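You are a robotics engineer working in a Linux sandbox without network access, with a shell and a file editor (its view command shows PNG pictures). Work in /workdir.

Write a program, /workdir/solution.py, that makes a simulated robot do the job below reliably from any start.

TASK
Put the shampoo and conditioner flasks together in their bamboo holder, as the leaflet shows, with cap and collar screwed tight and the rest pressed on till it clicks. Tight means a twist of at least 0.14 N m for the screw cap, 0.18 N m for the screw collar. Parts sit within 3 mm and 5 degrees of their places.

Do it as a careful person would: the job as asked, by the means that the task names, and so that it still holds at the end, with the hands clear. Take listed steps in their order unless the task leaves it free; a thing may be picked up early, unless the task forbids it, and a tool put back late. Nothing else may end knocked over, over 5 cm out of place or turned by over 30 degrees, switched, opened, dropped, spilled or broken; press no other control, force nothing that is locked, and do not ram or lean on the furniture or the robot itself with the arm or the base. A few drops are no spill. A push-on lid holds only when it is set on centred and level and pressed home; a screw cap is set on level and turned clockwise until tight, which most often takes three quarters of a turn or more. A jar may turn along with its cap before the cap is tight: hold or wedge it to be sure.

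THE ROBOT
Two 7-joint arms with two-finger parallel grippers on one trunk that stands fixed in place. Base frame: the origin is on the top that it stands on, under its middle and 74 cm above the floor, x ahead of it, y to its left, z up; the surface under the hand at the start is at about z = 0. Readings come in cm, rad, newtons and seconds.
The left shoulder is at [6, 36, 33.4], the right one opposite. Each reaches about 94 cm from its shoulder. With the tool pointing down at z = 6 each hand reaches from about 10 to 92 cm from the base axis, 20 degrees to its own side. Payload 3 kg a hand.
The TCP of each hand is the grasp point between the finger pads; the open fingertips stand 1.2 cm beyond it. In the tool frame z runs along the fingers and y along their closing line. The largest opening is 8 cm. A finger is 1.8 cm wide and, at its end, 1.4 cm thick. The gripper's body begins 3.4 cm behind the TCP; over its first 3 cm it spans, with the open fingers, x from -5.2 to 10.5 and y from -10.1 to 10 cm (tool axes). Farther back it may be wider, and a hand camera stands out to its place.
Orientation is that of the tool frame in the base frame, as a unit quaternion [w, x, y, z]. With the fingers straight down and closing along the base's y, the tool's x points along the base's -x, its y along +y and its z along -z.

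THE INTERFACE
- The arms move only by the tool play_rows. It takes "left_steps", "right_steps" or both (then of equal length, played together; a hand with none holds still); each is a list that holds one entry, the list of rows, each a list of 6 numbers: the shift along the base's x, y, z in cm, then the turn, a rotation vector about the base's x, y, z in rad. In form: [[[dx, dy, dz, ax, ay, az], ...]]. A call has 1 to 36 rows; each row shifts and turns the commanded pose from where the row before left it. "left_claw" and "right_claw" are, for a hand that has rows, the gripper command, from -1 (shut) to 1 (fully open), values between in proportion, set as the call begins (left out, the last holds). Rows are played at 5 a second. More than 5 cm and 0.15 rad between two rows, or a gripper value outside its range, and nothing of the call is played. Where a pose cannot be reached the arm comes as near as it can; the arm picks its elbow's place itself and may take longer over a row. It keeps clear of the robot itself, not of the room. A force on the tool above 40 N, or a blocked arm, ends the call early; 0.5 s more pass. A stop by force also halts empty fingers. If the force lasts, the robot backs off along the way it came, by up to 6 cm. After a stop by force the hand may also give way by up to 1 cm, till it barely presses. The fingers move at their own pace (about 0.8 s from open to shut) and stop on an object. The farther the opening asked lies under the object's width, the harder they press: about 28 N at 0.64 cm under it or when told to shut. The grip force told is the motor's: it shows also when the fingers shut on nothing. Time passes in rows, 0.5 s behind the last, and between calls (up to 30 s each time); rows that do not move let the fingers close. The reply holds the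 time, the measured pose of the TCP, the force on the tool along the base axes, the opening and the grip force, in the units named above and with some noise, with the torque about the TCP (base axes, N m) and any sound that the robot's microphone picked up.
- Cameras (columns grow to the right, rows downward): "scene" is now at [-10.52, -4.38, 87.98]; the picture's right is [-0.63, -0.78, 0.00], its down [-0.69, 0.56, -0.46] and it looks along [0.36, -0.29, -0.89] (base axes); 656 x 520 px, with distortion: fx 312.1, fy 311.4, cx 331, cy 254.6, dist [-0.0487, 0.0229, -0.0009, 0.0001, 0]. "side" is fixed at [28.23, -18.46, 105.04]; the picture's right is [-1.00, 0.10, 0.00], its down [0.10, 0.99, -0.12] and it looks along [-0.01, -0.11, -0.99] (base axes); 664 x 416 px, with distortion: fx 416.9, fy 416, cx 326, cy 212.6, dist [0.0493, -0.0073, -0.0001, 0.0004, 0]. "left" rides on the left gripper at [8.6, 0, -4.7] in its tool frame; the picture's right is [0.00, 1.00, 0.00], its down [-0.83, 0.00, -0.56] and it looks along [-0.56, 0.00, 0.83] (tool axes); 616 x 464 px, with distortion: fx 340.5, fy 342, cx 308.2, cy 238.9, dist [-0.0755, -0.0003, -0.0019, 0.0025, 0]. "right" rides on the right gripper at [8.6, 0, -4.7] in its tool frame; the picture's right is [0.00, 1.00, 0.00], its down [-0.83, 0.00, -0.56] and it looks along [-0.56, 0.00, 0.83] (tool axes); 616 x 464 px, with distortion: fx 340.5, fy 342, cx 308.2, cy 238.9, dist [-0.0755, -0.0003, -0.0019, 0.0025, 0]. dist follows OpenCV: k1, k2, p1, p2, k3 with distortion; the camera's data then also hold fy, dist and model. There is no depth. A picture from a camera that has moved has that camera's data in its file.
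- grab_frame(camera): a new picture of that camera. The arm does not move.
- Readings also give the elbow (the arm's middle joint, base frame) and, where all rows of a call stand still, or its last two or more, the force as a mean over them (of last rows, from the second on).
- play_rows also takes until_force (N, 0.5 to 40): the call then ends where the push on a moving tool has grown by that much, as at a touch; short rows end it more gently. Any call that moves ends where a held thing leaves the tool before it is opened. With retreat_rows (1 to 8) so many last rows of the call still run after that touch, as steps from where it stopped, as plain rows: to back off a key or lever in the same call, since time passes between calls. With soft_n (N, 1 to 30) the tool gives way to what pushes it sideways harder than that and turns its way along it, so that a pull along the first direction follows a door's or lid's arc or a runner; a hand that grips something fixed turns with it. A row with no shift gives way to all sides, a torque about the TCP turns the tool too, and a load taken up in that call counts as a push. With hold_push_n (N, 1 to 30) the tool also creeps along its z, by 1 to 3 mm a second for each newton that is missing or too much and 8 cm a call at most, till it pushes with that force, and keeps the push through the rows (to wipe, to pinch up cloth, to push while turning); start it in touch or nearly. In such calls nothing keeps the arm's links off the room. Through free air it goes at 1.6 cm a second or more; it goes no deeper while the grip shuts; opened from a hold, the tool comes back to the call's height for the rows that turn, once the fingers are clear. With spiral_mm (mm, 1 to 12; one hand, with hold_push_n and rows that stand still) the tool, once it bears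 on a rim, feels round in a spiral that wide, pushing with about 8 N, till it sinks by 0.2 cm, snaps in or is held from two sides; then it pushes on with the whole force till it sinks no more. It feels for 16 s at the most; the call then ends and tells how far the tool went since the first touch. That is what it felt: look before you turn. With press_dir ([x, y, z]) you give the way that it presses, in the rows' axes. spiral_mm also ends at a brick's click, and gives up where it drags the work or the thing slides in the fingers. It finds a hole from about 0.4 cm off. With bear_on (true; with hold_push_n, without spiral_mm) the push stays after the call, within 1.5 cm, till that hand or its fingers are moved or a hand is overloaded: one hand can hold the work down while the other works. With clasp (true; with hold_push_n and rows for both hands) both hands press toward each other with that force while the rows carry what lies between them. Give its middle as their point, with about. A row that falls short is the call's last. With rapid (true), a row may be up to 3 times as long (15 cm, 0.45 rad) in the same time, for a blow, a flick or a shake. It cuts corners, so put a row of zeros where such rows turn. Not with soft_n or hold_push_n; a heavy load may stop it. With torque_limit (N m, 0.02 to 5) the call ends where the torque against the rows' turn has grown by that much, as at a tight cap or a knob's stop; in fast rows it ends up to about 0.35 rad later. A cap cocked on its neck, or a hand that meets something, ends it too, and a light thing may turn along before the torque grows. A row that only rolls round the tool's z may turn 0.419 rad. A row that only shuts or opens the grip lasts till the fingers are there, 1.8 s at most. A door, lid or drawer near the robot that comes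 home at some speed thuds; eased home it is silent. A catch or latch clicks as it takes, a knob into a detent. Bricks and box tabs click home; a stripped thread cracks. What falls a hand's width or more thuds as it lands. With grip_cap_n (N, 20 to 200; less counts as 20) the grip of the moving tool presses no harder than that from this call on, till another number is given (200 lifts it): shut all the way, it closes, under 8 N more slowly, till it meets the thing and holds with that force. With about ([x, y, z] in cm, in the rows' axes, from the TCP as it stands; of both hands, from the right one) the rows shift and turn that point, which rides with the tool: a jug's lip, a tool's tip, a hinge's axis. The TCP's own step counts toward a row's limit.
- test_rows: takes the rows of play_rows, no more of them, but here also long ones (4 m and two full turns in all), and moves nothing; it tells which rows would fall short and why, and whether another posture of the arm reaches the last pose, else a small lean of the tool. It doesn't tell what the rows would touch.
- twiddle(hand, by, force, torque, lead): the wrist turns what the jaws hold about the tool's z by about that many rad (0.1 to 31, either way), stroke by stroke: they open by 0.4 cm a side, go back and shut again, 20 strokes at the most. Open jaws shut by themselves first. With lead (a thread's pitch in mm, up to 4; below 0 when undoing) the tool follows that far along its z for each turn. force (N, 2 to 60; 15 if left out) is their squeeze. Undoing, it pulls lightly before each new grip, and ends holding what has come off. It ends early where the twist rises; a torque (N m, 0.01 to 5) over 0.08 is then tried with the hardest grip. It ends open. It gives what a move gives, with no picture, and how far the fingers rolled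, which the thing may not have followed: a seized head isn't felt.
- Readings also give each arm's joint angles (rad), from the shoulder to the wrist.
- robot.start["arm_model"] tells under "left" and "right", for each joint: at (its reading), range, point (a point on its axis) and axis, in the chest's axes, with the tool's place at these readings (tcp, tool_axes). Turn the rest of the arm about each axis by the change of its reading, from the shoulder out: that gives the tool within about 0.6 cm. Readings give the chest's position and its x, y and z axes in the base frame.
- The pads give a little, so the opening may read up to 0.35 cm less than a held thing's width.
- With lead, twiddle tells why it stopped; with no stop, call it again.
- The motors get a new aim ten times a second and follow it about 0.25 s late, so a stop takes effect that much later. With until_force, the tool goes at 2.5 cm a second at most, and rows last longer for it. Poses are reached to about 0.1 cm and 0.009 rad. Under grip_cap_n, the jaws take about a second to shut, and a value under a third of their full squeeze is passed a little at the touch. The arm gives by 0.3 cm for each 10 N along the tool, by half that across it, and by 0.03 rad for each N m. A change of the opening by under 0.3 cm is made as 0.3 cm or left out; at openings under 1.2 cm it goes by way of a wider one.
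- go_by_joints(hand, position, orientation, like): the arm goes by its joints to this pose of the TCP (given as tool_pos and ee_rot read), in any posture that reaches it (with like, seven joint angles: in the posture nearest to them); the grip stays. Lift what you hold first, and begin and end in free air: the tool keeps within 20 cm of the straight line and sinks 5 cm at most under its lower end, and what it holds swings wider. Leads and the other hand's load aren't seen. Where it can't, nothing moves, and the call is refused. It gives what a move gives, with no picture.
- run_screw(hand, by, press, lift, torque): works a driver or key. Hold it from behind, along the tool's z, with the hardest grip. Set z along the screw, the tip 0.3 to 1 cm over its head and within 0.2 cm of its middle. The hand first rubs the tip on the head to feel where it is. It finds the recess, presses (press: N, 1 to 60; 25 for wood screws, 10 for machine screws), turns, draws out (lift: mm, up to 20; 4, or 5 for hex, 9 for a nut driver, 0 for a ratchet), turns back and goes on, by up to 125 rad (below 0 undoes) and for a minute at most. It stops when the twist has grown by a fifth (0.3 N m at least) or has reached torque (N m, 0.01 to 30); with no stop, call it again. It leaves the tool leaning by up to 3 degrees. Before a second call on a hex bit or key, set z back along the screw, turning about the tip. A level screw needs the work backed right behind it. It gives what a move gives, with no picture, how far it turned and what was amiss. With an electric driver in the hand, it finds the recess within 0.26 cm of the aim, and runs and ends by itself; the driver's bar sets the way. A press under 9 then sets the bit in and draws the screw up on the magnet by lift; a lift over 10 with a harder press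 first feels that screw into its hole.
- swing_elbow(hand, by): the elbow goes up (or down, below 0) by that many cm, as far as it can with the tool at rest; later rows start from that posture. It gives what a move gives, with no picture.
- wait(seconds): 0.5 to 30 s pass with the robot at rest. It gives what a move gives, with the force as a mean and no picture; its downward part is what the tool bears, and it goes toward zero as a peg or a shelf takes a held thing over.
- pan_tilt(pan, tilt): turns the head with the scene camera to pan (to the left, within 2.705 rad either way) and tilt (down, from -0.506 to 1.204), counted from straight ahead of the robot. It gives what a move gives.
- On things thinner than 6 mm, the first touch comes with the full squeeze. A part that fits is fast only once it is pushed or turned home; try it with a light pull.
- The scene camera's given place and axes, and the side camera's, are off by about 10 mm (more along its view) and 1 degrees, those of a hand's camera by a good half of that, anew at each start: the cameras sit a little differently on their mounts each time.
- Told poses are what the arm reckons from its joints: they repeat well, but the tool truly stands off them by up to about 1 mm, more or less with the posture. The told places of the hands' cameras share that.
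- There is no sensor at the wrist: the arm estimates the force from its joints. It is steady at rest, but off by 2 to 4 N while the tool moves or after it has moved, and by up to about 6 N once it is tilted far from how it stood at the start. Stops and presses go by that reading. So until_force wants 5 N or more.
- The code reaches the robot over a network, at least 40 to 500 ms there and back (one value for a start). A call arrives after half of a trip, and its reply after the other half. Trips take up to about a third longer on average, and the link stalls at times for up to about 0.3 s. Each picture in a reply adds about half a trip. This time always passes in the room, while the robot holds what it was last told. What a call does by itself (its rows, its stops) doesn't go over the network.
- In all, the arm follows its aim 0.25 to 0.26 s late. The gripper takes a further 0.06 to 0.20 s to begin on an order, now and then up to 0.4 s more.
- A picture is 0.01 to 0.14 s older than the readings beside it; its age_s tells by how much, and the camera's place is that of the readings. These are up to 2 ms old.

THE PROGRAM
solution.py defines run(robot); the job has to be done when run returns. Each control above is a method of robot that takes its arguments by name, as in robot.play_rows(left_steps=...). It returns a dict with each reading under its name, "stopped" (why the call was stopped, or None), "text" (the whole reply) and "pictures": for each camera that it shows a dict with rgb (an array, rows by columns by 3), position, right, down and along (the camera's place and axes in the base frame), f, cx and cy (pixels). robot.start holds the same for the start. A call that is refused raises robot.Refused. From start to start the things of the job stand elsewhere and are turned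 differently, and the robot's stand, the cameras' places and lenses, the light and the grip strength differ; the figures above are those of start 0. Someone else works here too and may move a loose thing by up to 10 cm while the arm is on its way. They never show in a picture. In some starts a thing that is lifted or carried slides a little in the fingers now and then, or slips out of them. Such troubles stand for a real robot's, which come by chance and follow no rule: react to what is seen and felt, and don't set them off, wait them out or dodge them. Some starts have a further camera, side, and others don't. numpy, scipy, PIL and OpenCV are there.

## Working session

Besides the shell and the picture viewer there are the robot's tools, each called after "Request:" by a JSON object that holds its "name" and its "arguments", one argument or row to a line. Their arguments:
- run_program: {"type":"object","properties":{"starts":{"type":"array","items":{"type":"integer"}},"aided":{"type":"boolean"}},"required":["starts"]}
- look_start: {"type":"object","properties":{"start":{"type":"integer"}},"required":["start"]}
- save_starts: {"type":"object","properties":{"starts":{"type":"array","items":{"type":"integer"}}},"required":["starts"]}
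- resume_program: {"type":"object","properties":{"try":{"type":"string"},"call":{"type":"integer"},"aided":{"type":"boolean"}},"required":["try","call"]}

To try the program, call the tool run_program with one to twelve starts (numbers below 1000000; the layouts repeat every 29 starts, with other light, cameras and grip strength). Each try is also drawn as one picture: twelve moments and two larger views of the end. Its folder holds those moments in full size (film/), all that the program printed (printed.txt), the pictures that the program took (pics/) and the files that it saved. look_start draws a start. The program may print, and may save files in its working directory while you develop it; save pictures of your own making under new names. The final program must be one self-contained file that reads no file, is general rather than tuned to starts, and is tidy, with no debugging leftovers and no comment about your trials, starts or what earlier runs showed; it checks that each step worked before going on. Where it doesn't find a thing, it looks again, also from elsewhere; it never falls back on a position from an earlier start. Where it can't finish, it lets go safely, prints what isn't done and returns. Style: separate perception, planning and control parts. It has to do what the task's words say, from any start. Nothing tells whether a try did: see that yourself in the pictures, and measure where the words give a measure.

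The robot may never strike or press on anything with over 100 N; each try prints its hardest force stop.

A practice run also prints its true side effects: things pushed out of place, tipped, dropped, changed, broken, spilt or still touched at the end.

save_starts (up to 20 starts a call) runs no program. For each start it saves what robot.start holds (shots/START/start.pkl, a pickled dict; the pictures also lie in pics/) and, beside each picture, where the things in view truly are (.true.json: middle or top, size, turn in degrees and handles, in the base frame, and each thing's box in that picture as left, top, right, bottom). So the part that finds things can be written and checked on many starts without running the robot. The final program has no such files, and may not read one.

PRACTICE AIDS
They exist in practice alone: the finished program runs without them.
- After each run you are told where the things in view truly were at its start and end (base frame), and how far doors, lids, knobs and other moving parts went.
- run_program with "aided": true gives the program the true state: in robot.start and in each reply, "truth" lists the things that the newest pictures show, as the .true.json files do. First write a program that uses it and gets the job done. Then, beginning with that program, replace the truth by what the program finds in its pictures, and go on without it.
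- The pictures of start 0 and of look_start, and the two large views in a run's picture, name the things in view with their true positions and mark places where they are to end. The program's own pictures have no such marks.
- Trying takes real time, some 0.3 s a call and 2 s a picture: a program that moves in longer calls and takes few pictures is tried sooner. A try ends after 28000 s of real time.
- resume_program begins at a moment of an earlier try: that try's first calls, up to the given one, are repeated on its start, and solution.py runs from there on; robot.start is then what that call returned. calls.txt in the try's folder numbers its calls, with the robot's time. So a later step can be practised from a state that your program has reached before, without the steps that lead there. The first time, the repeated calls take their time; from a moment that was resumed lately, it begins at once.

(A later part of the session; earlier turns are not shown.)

```bash
cd /workdir/dev; wc -l *.py *.sh; cat k_geom.py k_parts.py
```

```text
    32 ba.py
     9 d2.py
    14 d3.py
    21 diag.py
    20 draw.py
    84 explore2.py
    38 explore_base.py
    69 fake.py
    22 feas.py
   110 k_arm.py
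   120 k_arms.py
   236 k_coll.py
    82 k_geom.py
   450 k_job.py
   177 k_parts.py
   456 k_plan.py
    41 kin0.py
    14 lib.py
    18 mast.py
    13 mont.py
    17 probe_an.py
    18 probe_an2.py
    20 probe_an3.py
    30 rect.py
    11 why.py
    51 x_eyes.py
    35 x_geo.py
    50 x_log.py
    40 x_phys.py
    35 x_phys2.py
    54 x_phys3.py
    28 x_probe.py
    69 x_rig.py
     6 build.sh
     3 fakeall.sh
     1 feas.sh
  2494 total
import contextlib
import copy
import math
import re
from collections import namedtuple

import cv2
import numpy as np
from scipy.optimize import least_squares
from scipy.spatial.transform import Rotation

PI = math.pi
UP = np.array([0.0, 0.0, 1.0])
HANDS = ("left", "right")


# --------------------------------------------------------------------------
# Geometry (cm, rad; a pose is a 4 x 4 matrix)
# --------------------------------------------------------------------------

def unit(v):
    v = np.asarray(v, float)
    return v / (np.linalg.norm(v, axis=-1, keepdims=True) + 1e-12)


def pose(position=(0, 0, 0), rotation=None):
    T = np.eye(4)
    T[:3, 3] = position
    if rotation is not None:
        T[:3, :3] = rotation
    return T


def turn(rotvec):
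    return Rotation.from_rotvec(rotvec).as_matrix()


def rotvec_of(R):
    return Rotation.from_matrix(R).as_rotvec()


def yawed(angle):
    return turn([0, 0, angle])


def inverse(T):
    return pose(-T[:3, :3].T @ T[:3, 3], T[:3, :3].T)


def apply(T, points):
    return np.asarray(points, float) @ T[:3, :3].T + T[:3, 3]


def shifted(T, shift):
    return pose(T[:3, 3] + shift, T[:3, :3])


def backed(T, distance):
    """The tool pose T drawn back along its own z."""
    return shifted(T, -distance * T[:3, 2])


def pose_gap(A, B):
    """Shift and turn (base axes) that take pose A to pose B."""
    return np.r_[B[:3, 3] - A[:3, 3], rotvec_of(B[:3, :3] @ A[:3, :3].T)]


def stepped(T, gap):
    return pose(T[:3, 3] + gap[:3], turn(gap[3:]) @ T[:3, :3])


def tilt_of(T):
    return math.acos(np.clip(T[2, 2], -1, 1))


def heading_of(T):
    return math.atan2(T[1, 0], T[0, 0])


def tool_down(heading):
    """Tool orientation with the fingers down and the camera looking along heading."""
    return yawed(heading) @ np.diag([-1.0, 1.0, -1.0])


# --------------------------------------------------------------------------
# The kit: shapes, and the leaflet's steps. A thing's origin is the middle of
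# its foot, z runs up its axis and x along its longer side.
# --------------------------------------------------------------------------

WHITE, TEAL, PURPLE, ORANGE, YELLOW, BAMBOO, WOOD, OTHER = range(8)
OVAL_POWER = 2.5


Rest = namedtuple("Rest", "tilt least most pose")     # a part that leans by least to most settles in this pose


class Shape:
    """A round or oval body: rings (z, half length, half width, colour above) up its outside, and its bores."""

    def __init__(self, rings, top_bore=None, foot_bore=None, label_gap=0.0):
        self.rings = np.array(rings, float)
        self.top_bore, self.foot_bore, self.label_gap = top_bore, foot_bore, label_gap
        self.height = self.rings[-1, 0]
        self.length, self.width = 2 * self.rings[:, 1].max(), 2 * self.rings[:, 2].max()
        self.round = self.length == self.width
        self.hull = np.vstack([ring_points(*ring[:3], np.arange(24) * PI / 12) for ring in self.rings])
        self.rests = self.find_rests()

    def find_rests(self):
        """The ways the body can stand or lie on the table, from upright to upside down."""
        z, a, b = self.rings[:, :3].T
        bulk = np.diff(z) * (a[1:] + a[:-1]) * (b[1:] + b[:-1])
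        weight = bulk @ (z[1:] + z[:-1]) / 2 / bulk.sum()
        tilts = np.radians(np.arange(181))
        level = (np.outer(np.sin(tilts), b) + np.outer(np.cos(tilts), weight - z)).max(1)
        crests = [0] + [k for k in range(1, 180) if level[k] == level[max(0, k - 8):k + 9].max()] + [180]
        rests = []
        for first, last in zip(crests, crests[1:]):
            tilt = tilts[first + level[first:last + 1].argmin()]
            rests.append(Rest(tilt, tilts[first], tilts[last], self.grounded(turn([tilt, 0, 0]))))
        return rests

    def grounded(self, R):
        """The pose, turned by R, in which the body touches the table with its middle over the origin."""
        return pose([*(-R[:2, 2] * self.height / 2), -(self.hull @ R[2]).min()], R)

    def rest_for(self, T):
        return next(rest for rest in self.rests if tilt_of(T) <= rest.most)


def ring_points(z, a, b, angles):
    """Points on a circle, or on an oval that is a little fuller than an ellipse."""
    power = 2 if a == b else OVAL_POWER
    c, s = np.cos(angles), np.sin(angles)
    scale = (np.abs(c) ** power + np.abs(s) ** power) ** (-1 / power)
    return np.c_[a * c * scale, b * s * scale, np.full(len(angles), z)]


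def round_shape(colour, rings, top_bore=None, foot_bore=None):
    bores = [bore and (bore[0], bore[0], bore[1]) for bore in (top_bore, foot_bore)]
    return Shape([(z, radius, radius, colour) for z, radius in rings], *bores)


def flask_shape(colour, neck, bore):
    return Shape([(0, 2.9, 1.65, WHITE), (0.25, 3.1, 1.85, WHITE), (3.4, 3.18, 1.91, colour), (9.0, 3.31, 2.03, WHITE),
                  (12.7, 3.4, 2.1, WHITE), (12.7, 3.2, 1.93, WHITE), (13.3, 3.2, 1.93, WHITE),
                  (13.7, neck, neck, WHITE), (15.1, neck, neck, WHITE)], (bore, bore, 3.0), label_gap=0.55)


def top_shape(colour, height):
    return Shape([(0, 3.4, 2.1, colour), (height - 0.4, 3.4, 2.1, colour), (height - 0.12, 3.28, 1.98, colour),
                  (height, 3.0, 1.7, colour)], foot_bore=(3.22, 1.93, height - 0.4))


HOLDER, LEAFLET, SHAMPOO, CONDITIONER = "flask holder", "leaflet", "shampoo flask", "conditioner flask"
HOLDER_SIZE = np.array([21.0, 9.0, 4.2])
LEAFLET_SIZE = (42.0, 29.7)
LEAFLET_SHEET = pose([0, -9.65, 0], turn([-0.47, 0, 0]))     # the sheet rises along z from its lower edge

SHAPES = {
    SHAMPOO: flask_shape(TEAL, 1.2, 0.98),
    CONDITIONER: flask_shape(PURPLE, 1.55, 1.33),
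    "neck plug": round_shape(ORANGE, [(0, 0.95), (0.85, 0.95), (0.85, 1.15), (1.7, 1.15)], (0.83, 1.4)),
    "inner vial": round_shape(YELLOW, [(0, 1.27), (3.6, 1.27), (3.6, 1.53), (3.8, 1.53), (3.8, 1.25), (4.7, 1.25)],
                              (1.05, 4.4)),
    "screw cap": round_shape(TEAL, [(0, 1.47), (2.3, 1.47)], None, (1.25, 2.1)),
    "nozzle insert": round_shape(WHITE, [(0, 1.0), (0.55, 1.0), (0.55, 1.27), (0.8, 1.27), (0.8, 0.65), (2.0, 0.5)]),
    "screw collar": round_shape(PURPLE, [(0, 1.83), (1.57, 1.83), (1.7, 1.72)], (1.3, 0.3), (1.6, 1.4)),
    "oval compartment": Shape([(0, 3.4, 2.1, WHITE), (3.1, 3.4, 2.1, TEAL), (3.8, 3.4, 2.1, WHITE),
                               (4.05, 3.4, 2.1, WHITE), (4.05, 3.2, 1.93, WHITE), (5.15, 3.2, 1.93, WHITE),
                               (5.15, 0.65, 0.65, WHITE), (5.4, 0.65, 0.65, WHITE)], foot_bore=(3.22, 1.93, 3.8)),
    "tall flask top": top_shape(PURPLE, 6.4),
    "short flask top": top_shape(TEAL, 2.4),
}

# base and seat: where the part ends; grip: height of the TCP on it; twist: torque to screw it with
Step = namedtuple("Step", "name base seat fixing grip twist", defaults=(None,))
STEPS = [
    Step(SHAMPOO, HOLDER, (-5.2, 0.45, 1.3), "set", 12.2),
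    Step(CONDITIONER, HOLDER, (5.2, 0.45, 1.3), "set", 12.2),
    Step("neck plug", SHAMPOO, (0, 0, 14.2), "press", 2.15),
    Step("inner vial", CONDITIONER, (0, 0, 11.5), "press", 5.15),
    Step("screw cap", SHAMPOO, (0, 0, 13.9), "screw", 2.0, 0.20),
    Step("nozzle insert", CONDITIONER, (0, 0, 15.6), "press", 2.1),
    Step("screw collar", CONDITIONER, (0, 0, 13.9), "screw", 1.6, 0.25),
    Step("oval compartment", SHAMPOO, (0, 0, 12.75), "press", 2.8),
    Step("tall flask top", CONDITIONER, (0, 0, 12.75), "press", 4.2),
    Step("short flask top", SHAMPOO, (0, 0, 16.8), "press", 1.7),
]


def likenesses(shape):
    """The turns about its axis after which a part looks the same."""
    return [pose(rotation=yawed(a)) for a in (np.arange(24) * PI / 12 if shape.round else (0, PI))]


def nearest_likeness(shape, T, wanted):
    """Pose T of a part, turned about its axis to the likeness nearest to the wanted pose."""
    R = T[:3, :3].T @ wanted[:3, :3]
    angle = math.atan2(R[1, 0] - R[0, 1], R[0, 0] + R[1, 1])
    return T @ pose(rotation=yawed(angle if shape.round else PI * round(angle / PI)))


def middle_of(name, T):
    return apply(T, [0, 0, (SHAPES[name].height if name in SHAPES else HOLDER_SIZE[2]) / 2])


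class World:
    """What is known of the things: their poses, and which parts sit on which."""

    def __init__(self):
        self.poses, self.bases, self.lost, self.table_marks = {}, {}, set(), []

    def carried_by(self, name):
        """The parts that move along with a thing."""
        on_it = [part for part, base in self.bases.items() if base == name]
        return on_it + [upper for part in on_it for upper in self.carried_by(part)]

    def put(self, name, T):
        if name in self.poses:
            change = T @ inverse(self.poses[name])
            for part in self.carried_by(name):
                self.poses[part] = change @ self.poses[part]
        self.poses[name] = T
        self.lost.discard(name)
        self.table_marks.append(T[:2, 3])

    def fix(self, step, T=None):
        """Notes that a step's part now sits on its base."""
        self.poses[step.name] = self.seat(step) if T is None else T
        self.bases[step.name] = step.base

    def lose(self, name, near=None):
        """Notes that a thing is no longer where it was; near is a pose to search from."""
        self.lost.add(name)
        self.bases.pop(name, None)
        if near is not None:
            self.poses[name] = pose(near[:3, 3] * [1, 1, 0])

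    def missing(self, held=None):
        names = [HOLDER, LEAFLET] + [step.name for step in STEPS]
        return [name for name in names if name != held and (name in self.lost or name not in self.poses)]

    def loose(self):
        """The steps whose parts lie at known places on the table."""
        return [step for step in STEPS if step.name in self.poses and step.name not in self.bases]

    def seat(self, step):
        return self.poses[step.base] @ pose(step.seat)

    def stack(self, step):
        """The things that a step's part is put into or over."""
        return [HOLDER] if step.base == HOLDER else [step.base] + self.carried_by(step.base)

    def free_height(self, step):
        """How far above its seat a part is clear of them."""
        tops = [2 * middle_of(name, self.poses[name])[2] - self.poses[name][2, 3]
                for name in self.stack(step) if name != step.name]
        return max(tops) - self.seat(step)[2, 3]
```

```bash
cd /workdir/dev; cat k_arm.py k_coll.py
```

```text
# --------------------------------------------------------------------------
# Planning: arm kinematics. The left arm is the mirror image of the right one.
# --------------------------------------------------------------------------

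LINKS = [(0, 33.4, 0), (0, 0, -PI / 2), (0, 31.6, PI / 2), (8.25, 0, PI / 2),
         (-8.25, 38.4, -PI / 2), (0, 0, PI / 2), (8.8, 0, PI / 2)]   # a, d, alpha
JOINT_SIGN = np.array([1, 1, 1, -1, 1, -1, 1.0])
JOINT_ZERO = np.array([0, 0, 0, 0, 0, PI, PI / 4])
JOINT_LOW = np.array([-2.862, -1.728, -2.862, 0.105, -2.862, -0.576, -3.648])
JOINT_HIGH = np.array([2.862, 1.728, 2.862, 2.95, 2.862, 3.124, 2.077])
ARM_BASE = pose([6, -36, 0])
WRIST_TO_TCP = pose([0, 0, 20.71], yawed(3 * PI / 4))
MIRROR = np.diag([1.0, -1, 1, 1])


def link_step(index, angle):
    a, d, alpha = LINKS[index]
    ca, sa, c, s = math.cos(alpha), math.sin(alpha), np.cos(angle), np.sin(angle)
    T = np.zeros(np.shape(angle) + (4, 4))
    T[..., 0, 0], T[..., 0, 1], T[..., 0, 3] = c, -s, a
    T[..., 1, 0], T[..., 1, 1], T[..., 1, 2], T[..., 1, 3] = s * ca, c * ca, -sa, -sa * d
    T[..., 2, 0], T[..., 2, 1], T[..., 2, 2], T[..., 2, 3] = s * sa, c * sa, ca, ca * d
    T[..., 3, 3] = 1
    return T


def link_frames(hand, joints):
    """Frames (n, 9, 4, 4) of the base, the seven links and the tool for n postures."""
    angles = np.atleast_2d(joints) * JOINT_SIGN + JOINT_ZERO
    frames = [np.broadcast_to(ARM_BASE, (len(angles), 4, 4))]
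    for i in range(7):
        frames.append(frames[-1] @ link_step(i, angles[:, i]))
    frames.append(frames[-1] @ WRIST_TO_TCP)
    frames = np.stack(frames, 1)
    if hand == "left":
        frames = MIRROR @ frames
        frames[:, 8] = frames[:, 8] @ MIRROR
    return frames


def tool_at(hand, joints):
    return link_frames(hand, joints)[0, 8]


def foot_of(hand):
    return (MIRROR @ ARM_BASE if hand == "left" else ARM_BASE)[:3, 3]


def joint_room(joints):
    return np.minimum(joints - JOINT_LOW, JOINT_HIGH - joints).min(-1)


def postures(hand, T, step=0.06):
    """Postures (n, 7) that put the tool at T, sampled along the arm's spare freedom."""
    if hand == "left":
        T = MIRROR @ T @ MIRROR
    q7 = np.tile(np.arange(-2.84, 2.85, step), 2)
    branch = np.repeat([1.0, -1.0], len(q7) // 2)
    F6 = inverse(ARM_BASE) @ T @ inverse(WRIST_TO_TCP) @ np.linalg.inv(link_step(6, q7))
    R6 = F6[:, :3, :3]
    v = np.einsum("nji,nj->ni", R6, [0, 0, LINKS[0][1]] - F6[:, :3, 3])
    upper, fore, offset = LINKS[2][1], LINKS[4][1], LINKS[3][0]
    l1, l2 = math.hypot(upper, offset), math.hypot(fore, offset)
    with np.errstate(invalid="ignore", divide="ignore"):
        inner = np.arccos((l1 ** 2 + l2 ** 2 - (v ** 2).sum(1)) / (2 * l1 * l2))
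        q4 = inner - PI - math.atan2(offset, upper) - math.atan2(offset, fore)
        sx = offset - offset * np.cos(q4) - upper * np.sin(q4)
        sz = -fore + offset * np.sin(q4) - upper * np.cos(q4)
        q6 = np.arctan2(v[:, 0], v[:, 1]) + branch * np.arccos(sz / np.hypot(v[:, 0], v[:, 1]))
        q6 = (q6 + 1) % (2 * PI) - 1
        q5 = np.arctan2(v[:, 2] / sx, (v[:, 0] * np.cos(q6) - v[:, 1] * np.sin(q6)) / sx)
    ok = np.isfinite(q5)
    q4, q5, q6, q7 = q4[ok], q5[ok], q6[ok], q7[ok]
    R3 = R6[ok] @ (link_step(3, q4) @ link_step(4, q5) @ link_step(5, q6))[:, :3, :3].transpose(0, 2, 1)
    found = []
    for s in (1, -1):
        found.append(np.c_[np.arctan2(s * R3[:, 1, 2], s * R3[:, 0, 2]), s * np.arccos(np.clip(R3[:, 2, 2], -1, 1)),
                           np.arctan2(s * R3[:, 2, 1], -s * R3[:, 2, 0]), q4, q5, q6, q7])
    joints = (np.vstack(found) - JOINT_ZERO) * JOINT_SIGN
    return joints[joint_room(joints) > 0]


def follow(hand, joints, target, spacing=2.0):
    """Postures along the tool's straight way to target, or None where the joints give out."""
    start = tool_at(hand, joints)
    gap = pose_gap(start, target)
    count = max(1, math.ceil(max(np.linalg.norm(gap[:3]) / spacing, np.linalg.norm(gap[3:]) / 0.12)))
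    sign = JOINT_SIGN * (-1 if hand == "left" else 1)
    weight = np.r_[np.full(3, 0.03), np.ones(3)]
    way, q = [], np.array(joints, float)
    for k in range(1, count + 1):
        goal = stepped(start, gap * k / count)
        for _ in range(8):
            frames = link_frames(hand, q)[0]
            error = pose_gap(frames[8], goal) * weight
            if np.abs(error).max() < 2e-3:
                break
            axes = frames[1:8, :3, 2] * sign[:, None]
            J = np.c_[np.cross(axes, frames[8, :3, 3] - frames[1:8, :3, 3]), axes].T * weight[:, None]
            room = np.minimum(q - JOINT_LOW, JOINT_HIGH - q)
            ease = np.clip(room / 0.25, 0.05, 1) ** 2
            q = q + ease * (J.T @ np.linalg.solve((J * ease) @ J.T + 1e-4 * np.eye(6), error))
        else:
            return None
        if joint_room(q) < 0.02:
            return None
        way.append(q)
    return np.array(way)


# --------------------------------------------------------------------------
# Planning: free space. The robot is a set of spheres, things are rounded boxes.
# --------------------------------------------------------------------------

ARM_SPHERES = np.array([   # link, x, y, z, radius
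    (1, 0, 0, -18, 5.9), (1, 0, 0, -14, 5.9), (1, 0, -1, -9.5, 6), (1, 0, -3, -4, 6.3),
    (1, 0, -7.5, 0, 6), (2, 0, 0, 2, 6), (2, 0, 0, 7.5, 6), (2, 0, -6, 3, 6), (2, 0, -12, 0, 6), (2, 0, -17, 0, 6),
    (3, 0, 0, -10, 6), (3, 0, 0, -6, 5), (3, 8, 6, 0, 5.5), (3, 8, 2, 0, 5.5),
    (4, 0, 0, 2, 5.5), (4, 0, 0, 6, 5.5), (4, -8, 6, 0, 5.5), (4, -8, 9.5, 0, 6),
    (5, 0, 0, -22, 6), (5, 0, 5, -18, 5), (5, 0, 8, -14, 3.3), (5, 0, 9, -9, 3.5), (5, 0, 9.5, -5, 3.7),
    (5, 0, 7.5, 0, 5.8), (5, 0, 4.5, 0, 5.5), (6, 0, 0, 0, 5), (6, 8.5, -1, 0, 5), (6, 8, 3.5, 0, 5.2),
    (7, 0, 0, 7, 4.8), (7, 3, 3, 8, 3), (7, 5, 5, 8.5, 2.6)], float)
SPHERE_LINK = ARM_SPHERES[:, 0].astype(int)
TRUNK = SPHERE_LINK <= 2
FOREARM = SPHERE_LINK >= 5
FINGER_REACH = 1.2      # fingertips beyond the TCP
PALM_DEPTH = 3.4        # gripper body behind the TCP
WIDEST = 8.0
FINGER_SPHERES = 16
CAMERA_PLACE = np.array([8.6, 0, -4.7])
CAMERA_SIGHT = unit([-0.56, 0, 0.83])


def spheres_in(low, high, radius):
    """Spheres (n, 4) that fill a box."""
    axes = []
    for a, b in zip(low, high):
        count = math.ceil((b - a - 2 * radius) / (1.3 * radius) - 1e-6) + 1
        axes.append(np.linspace(a + radius, b - radius, count) if count > 1 else [(a + b) / 2])
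    centres = np.stack(np.meshgrid(*axes, indexing="ij"), -1).reshape(-1, 3)
    return np.c_[centres, np.full(len(centres), radius)]


HAND_SPHERES = np.vstack([
    spheres_in((-2.1, -10.3, -6.0), (2.1, 10.3, -PALM_DEPTH), 1.3),
    spheres_in((-3.1, -10.4, -11.0), (3.1, 10.4, -4.8), 3.1),
    spheres_in((-5.4, -2.1, -7.9), (-3.0, 2.1, -3.6), 1.2),
    [(9.2, 0, -5.6, 1.9), (6.6, 0, -7.2, 1.3), (4.4, 0, -8.6, 1.3)]])


def tool_spheres(opening, load=None):
    """Spheres of the gripper, and of what it carries, in the tool frame."""
    half = opening / 2
    fingers = [(x, side * (half + y), z, r) for side in (-1, 1) for x in (-0.3, 0.3)
               for y, z, r in ((0.7, 0.5, 0.7), (0.8, -0.5, 0.8), (1.4, -1.6, 0.8), (1.8, -2.8, 0.9))]
    return np.vstack([fingers, HAND_SPHERES] + ([] if load is None else [load]))


def placed_spheres(frames, spheres):
    return spheres[:, :3] @ frames[..., :3, :3].swapaxes(-1, -2) + frames[..., None, :3, 3]


def arm_spheres(frames):
    local = np.c_[ARM_SPHERES[:, 1:4], np.ones(len(ARM_SPHERES))]
    return np.einsum("nsij,sj->nsi", frames[:, SPHERE_LINK, :3, :], local)


class Solid:
    """A box whose edges along its z are rounded."""

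    def __init__(self, T, half, corner=0.0):
        self.T, self.corner = T, corner
        self.half = np.array(half, float) - [corner, corner, 0]

    def distance(self, points):
        d = np.abs((points - self.T[:3, 3]) @ self.T[:3, :3]) - self.half
        x, y, z = d[..., 0], d[..., 1], d[..., 2]
        flat = np.hypot(np.maximum(x, 0), np.maximum(y, 0)) + np.minimum(np.maximum(x, y), 0) - self.corner
        return np.hypot(np.maximum(flat, 0), np.maximum(z, 0)) + np.minimum(np.maximum(flat, z), 0)


CAMERA_MAST = [Solid(pose([0, 0, 4]), (5, 5, 4.5), 5), Solid(pose([-1.7, 0, 9.85]), (8.7, 2.8, 1), 0.6),
               Solid(pose([-7, 0, 46], turn([0, -0.16, 0])), (3, 2.7, 37), 1),
               Solid(pose([-10, 0, 86]), (11, 11, 9), 11)]
ARM_FEET = [Solid(pose([x, y, half[2]]), half, corner) for y in (-36, 36) for x, half, corner in (
    (6, (9.85, 9.85, 8), 9.85), (-0.8, (8.7, 9.6, 0.9), 2), (-0.8, (8, 9, 5.5), 3))]


class Space:
    """What one hand has to keep clear of: the table, things, the mast and the other arm."""

    def __init__(self, hand, solids, other_joints=None):
        self.hand, self.solids, self.other = hand, solids + CAMERA_MAST + ARM_FEET, None
        if other_joints is not None:
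            frames = link_frames(other_hand(hand), other_joints)
            tool = np.array([(0, y, -6, 6.0) for y in (-6, 0, 6)] + [(7, 0, -5, 4.5), (0, 0, 0, 6)])
            self.other = np.vstack([np.c_[arm_spheres(frames)[0], ARM_SPHERES[:, 4]],
                                    np.c_[placed_spheres(frames[0, 8], tool), tool[:, 3]]])

    @staticmethod
    def gap(centres, radii, solids, fingers=0):
        """Clearance of sets of spheres; the first few, the fingers, may come close to the table."""
        heights = centres[..., 2] - radii
        heights[..., :fingers] += np.where(heights[..., :fingers] > 0.2, 2.0, 0.0)
        gap = heights.min(-1)
        low, high = centres.reshape(-1, 3).min(0), centres.reshape(-1, 3).max(0)
        for solid in solids:
            if solid.distance((low + high) / 2) < np.linalg.norm(high - low) / 2 + radii.max() + 5:
                gap = np.minimum(gap, (solid.distance(centres) - radii).min(-1))
        return gap

    def tool_gap(self, poses, tool):
        """Clearance of the tool alone at each pose."""
        return self.gap(placed_spheres(poses, tool), tool[:, 3], self.solids, FINGER_SPHERES)

    def arm_gap(self, joints):
        """Clearance of the arm's links in each posture, less a margin for their coarse model."""
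        frames = link_frames(self.hand, joints)
        centres, radii = arm_spheres(frames), ARM_SPHERES[:, 4]
        gap = self.gap(centres[:, ~TRUNK], radii[~TRUNK], self.solids) - 0.7
        tool = np.array([(0, y, -7, 3.5) for y in (-7, -3.5, 0, 3.5, 7)] + [(9.2, 0, -5.6, 1.9), (0, 0, -1, 3)])
        outer = np.concatenate([centres[:, FOREARM], placed_spheres(frames[:, 8], tool)], 1)
        outer_radii = np.r_[radii[FOREARM], tool[:, 3]]
        apart = np.linalg.norm(outer[:, :, None] - centres[:, None, TRUNK], axis=-1)
        gap = np.minimum(gap, (apart - outer_radii[:, None] - radii[TRUNK]).min((1, 2)) - 1.0)
        if self.other is not None:
            moving = np.concatenate([centres[:, ~TRUNK], outer[:, -len(tool):]], 1)
            apart = np.linalg.norm(moving[:, :, None] - self.other[:, :3], axis=-1)
            moving_radii = np.r_[radii[~TRUNK], tool[:, 3]]
            gap = np.minimum(gap, (apart - moving_radii[:, None] - self.other[:, 3]).min((1, 2)) - 1.3)
        return gap

    def full_gap(self, joints, tool):
        return np.minimum(self.arm_gap(joints), self.tool_gap(link_frames(self.hand, joints)[:, 8], tool))


def other_hand(hand):
    return "right" if hand == "left" else "left"


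EASY_POSTURE = np.array([0.2, 0.0, 0.0, 2.1, 0.0, 1.1, -0.785])
POSTURE_WEIGHT = np.array([0.1, 0.15, 0.45, 0.05, 0.25, 0.05, 0.03])


def posture_cost(joints):
    """How awkward postures are: far from the easy one, or near a joint's end."""
    room = np.minimum(joints - JOINT_LOW, JOINT_HIGH - joints)
    return ((joints - EASY_POSTURE) ** 2) @ POSTURE_WEIGHT + (np.maximum(0, 1 - room / 0.45) ** 2).sum(-1) * 3


def best_postures(space, T, count=1, near=None):
    """The easiest clear postures for a tool pose, with their costs."""
    joints = postures(space.hand, T)
    joints = joints[joint_room(joints) > 0.09]
    cost = posture_cost(joints)
    if near is not None:
        cost = cost + 0.15 * ((joints - near) ** 2).sum(-1)
    order = np.argsort(cost)
    for batch in (order[:48:2], order[48::4]):
        if len(batch):
            gap = space.arm_gap(joints[batch])
            total = cost[batch] + np.maximum(0, 3 - gap) * 0.3
            ranked = [(total[i], joints[batch[i]]) for i in np.argsort(total) if gap[i] > 0.3]
            if ranked:
                return ranked[:count]
    return []


def plan_route(space, start, goal, tool):
    """Postures that lead from start to goal by straight moves of the joints, well clear of things; or None."""
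    wide, fair, narrow = (Router(space, start, goal, tool, margin) for margin in (2.5, 1.5, 0.7))
    return wide.hop() or fair.hop() or wide.search(120) or fair.search(120) or narrow.hop() or narrow.search(400)


class Router:
    """Finds ways between two postures that keep a margin; less is let pass near the ends."""

    def __init__(self, space, start, goal, tool, margin):
        self.space, self.ends, self.tool, self.margin = space, np.array([start, goal]), tool, margin
        self.end_gap = np.minimum(space.full_gap(self.ends, tool) - 0.25, margin)
        self.end_place = link_frames(space.hand, self.ends)[:, 8, :3, 3]

    def blocked(self, way):
        places = link_frames(self.space.hand, way)[:, 8, :3, 3]
        away = np.linalg.norm(places[:, None] - self.end_place, axis=-1)
        needed = np.minimum((self.end_gap + self.margin * away / 20).min(1), self.margin)
        return self.space.full_gap(way, self.tool) < needed

    def advance(self, a, b):
        """The posture up to which the straight way from a to b is clear: b itself, one short of it, or None."""
        way = np.linspace(a, b, max(3, int(np.abs(a - b).max() / 0.035)))
        for first in range(0, len(way), 16):
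            blocked = self.blocked(way[first:first + 16])
            if blocked.any():
                last = first + blocked.argmax() - 3
                return way[last] if last > 2 else None
        return b

    def hop(self):
        """The straight way, or one over things: up from the start and down to the goal."""
        start, goal = self.ends
        if self.advance(start, goal) is goal:
            return [goal]
        tools = [tool_at(self.space.hand, end) for end in self.ends]
        for height in np.arange(min(self.end_place[:, 2]) + 4, max(self.end_place[:, 2]) + 22, 4):
            rises = [follow(self.space.hand, end, shifted(T, max(0, height - T[2, 3]) * UP), 4)
                     for end, T in zip(self.ends, tools)]
            if all(rise is not None for rise in rises):
                way = [start, rises[0][-1], rises[1][-1], goal]
                if all(self.advance(a, b) is b for a, b in zip(way, way[1:])):
                    return self.shortened(way)
        return None

    def search(self, effort):
        """Grows a tree of postures from either end till they meet."""
        start, goal = self.ends
        random, trees = np.random.default_rng(effort), [[(start, None)], [(goal, None)]]
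        for attempt in range(effort):
            share = random.uniform(0, 0.6)
            aim = (1 - share) * self.ends[attempt % 2] + share * self.ends[1 - attempt % 2]
            aim = aim + random.normal(0, 0.1 + attempt / 300, 7)
            aim[[1, 3]] -= random.uniform(0, 0.5, 2)
            aim, tips = np.clip(aim, JOINT_LOW + 0.15, JOINT_HIGH - 0.15), {}
            for side in (attempt % 2, 1 - attempt % 2):
                parent = min(trees[side], key=lambda node: np.linalg.norm(node[0] - aim))
                reached = self.advance(parent[0], aim)
                if reached is None:
                    break
                tips[side] = (reached, parent)
                trees[side].append(tips[side])
                if len(tips) == 2 and reached is aim:
                    return self.shortened(self.branch(tips[0])[::-1] + self.branch(tips[1])[1:])
                aim = reached
        return None

    def branch(self, node):
        return [] if node is None else [node[0]] + self.branch(node[1])

    def shortened(self, way):
        kept = [0]
        while kept[-1] < len(way) - 1:
            kept.append(next(k for k in range(len(way) - 1, kept[-1], -1)
                             if k == kept[-1] + 1 or self.advance(way[kept[-1]], way[k]) is way[k]))
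        return [way[k] for k in kept[1:]]
```

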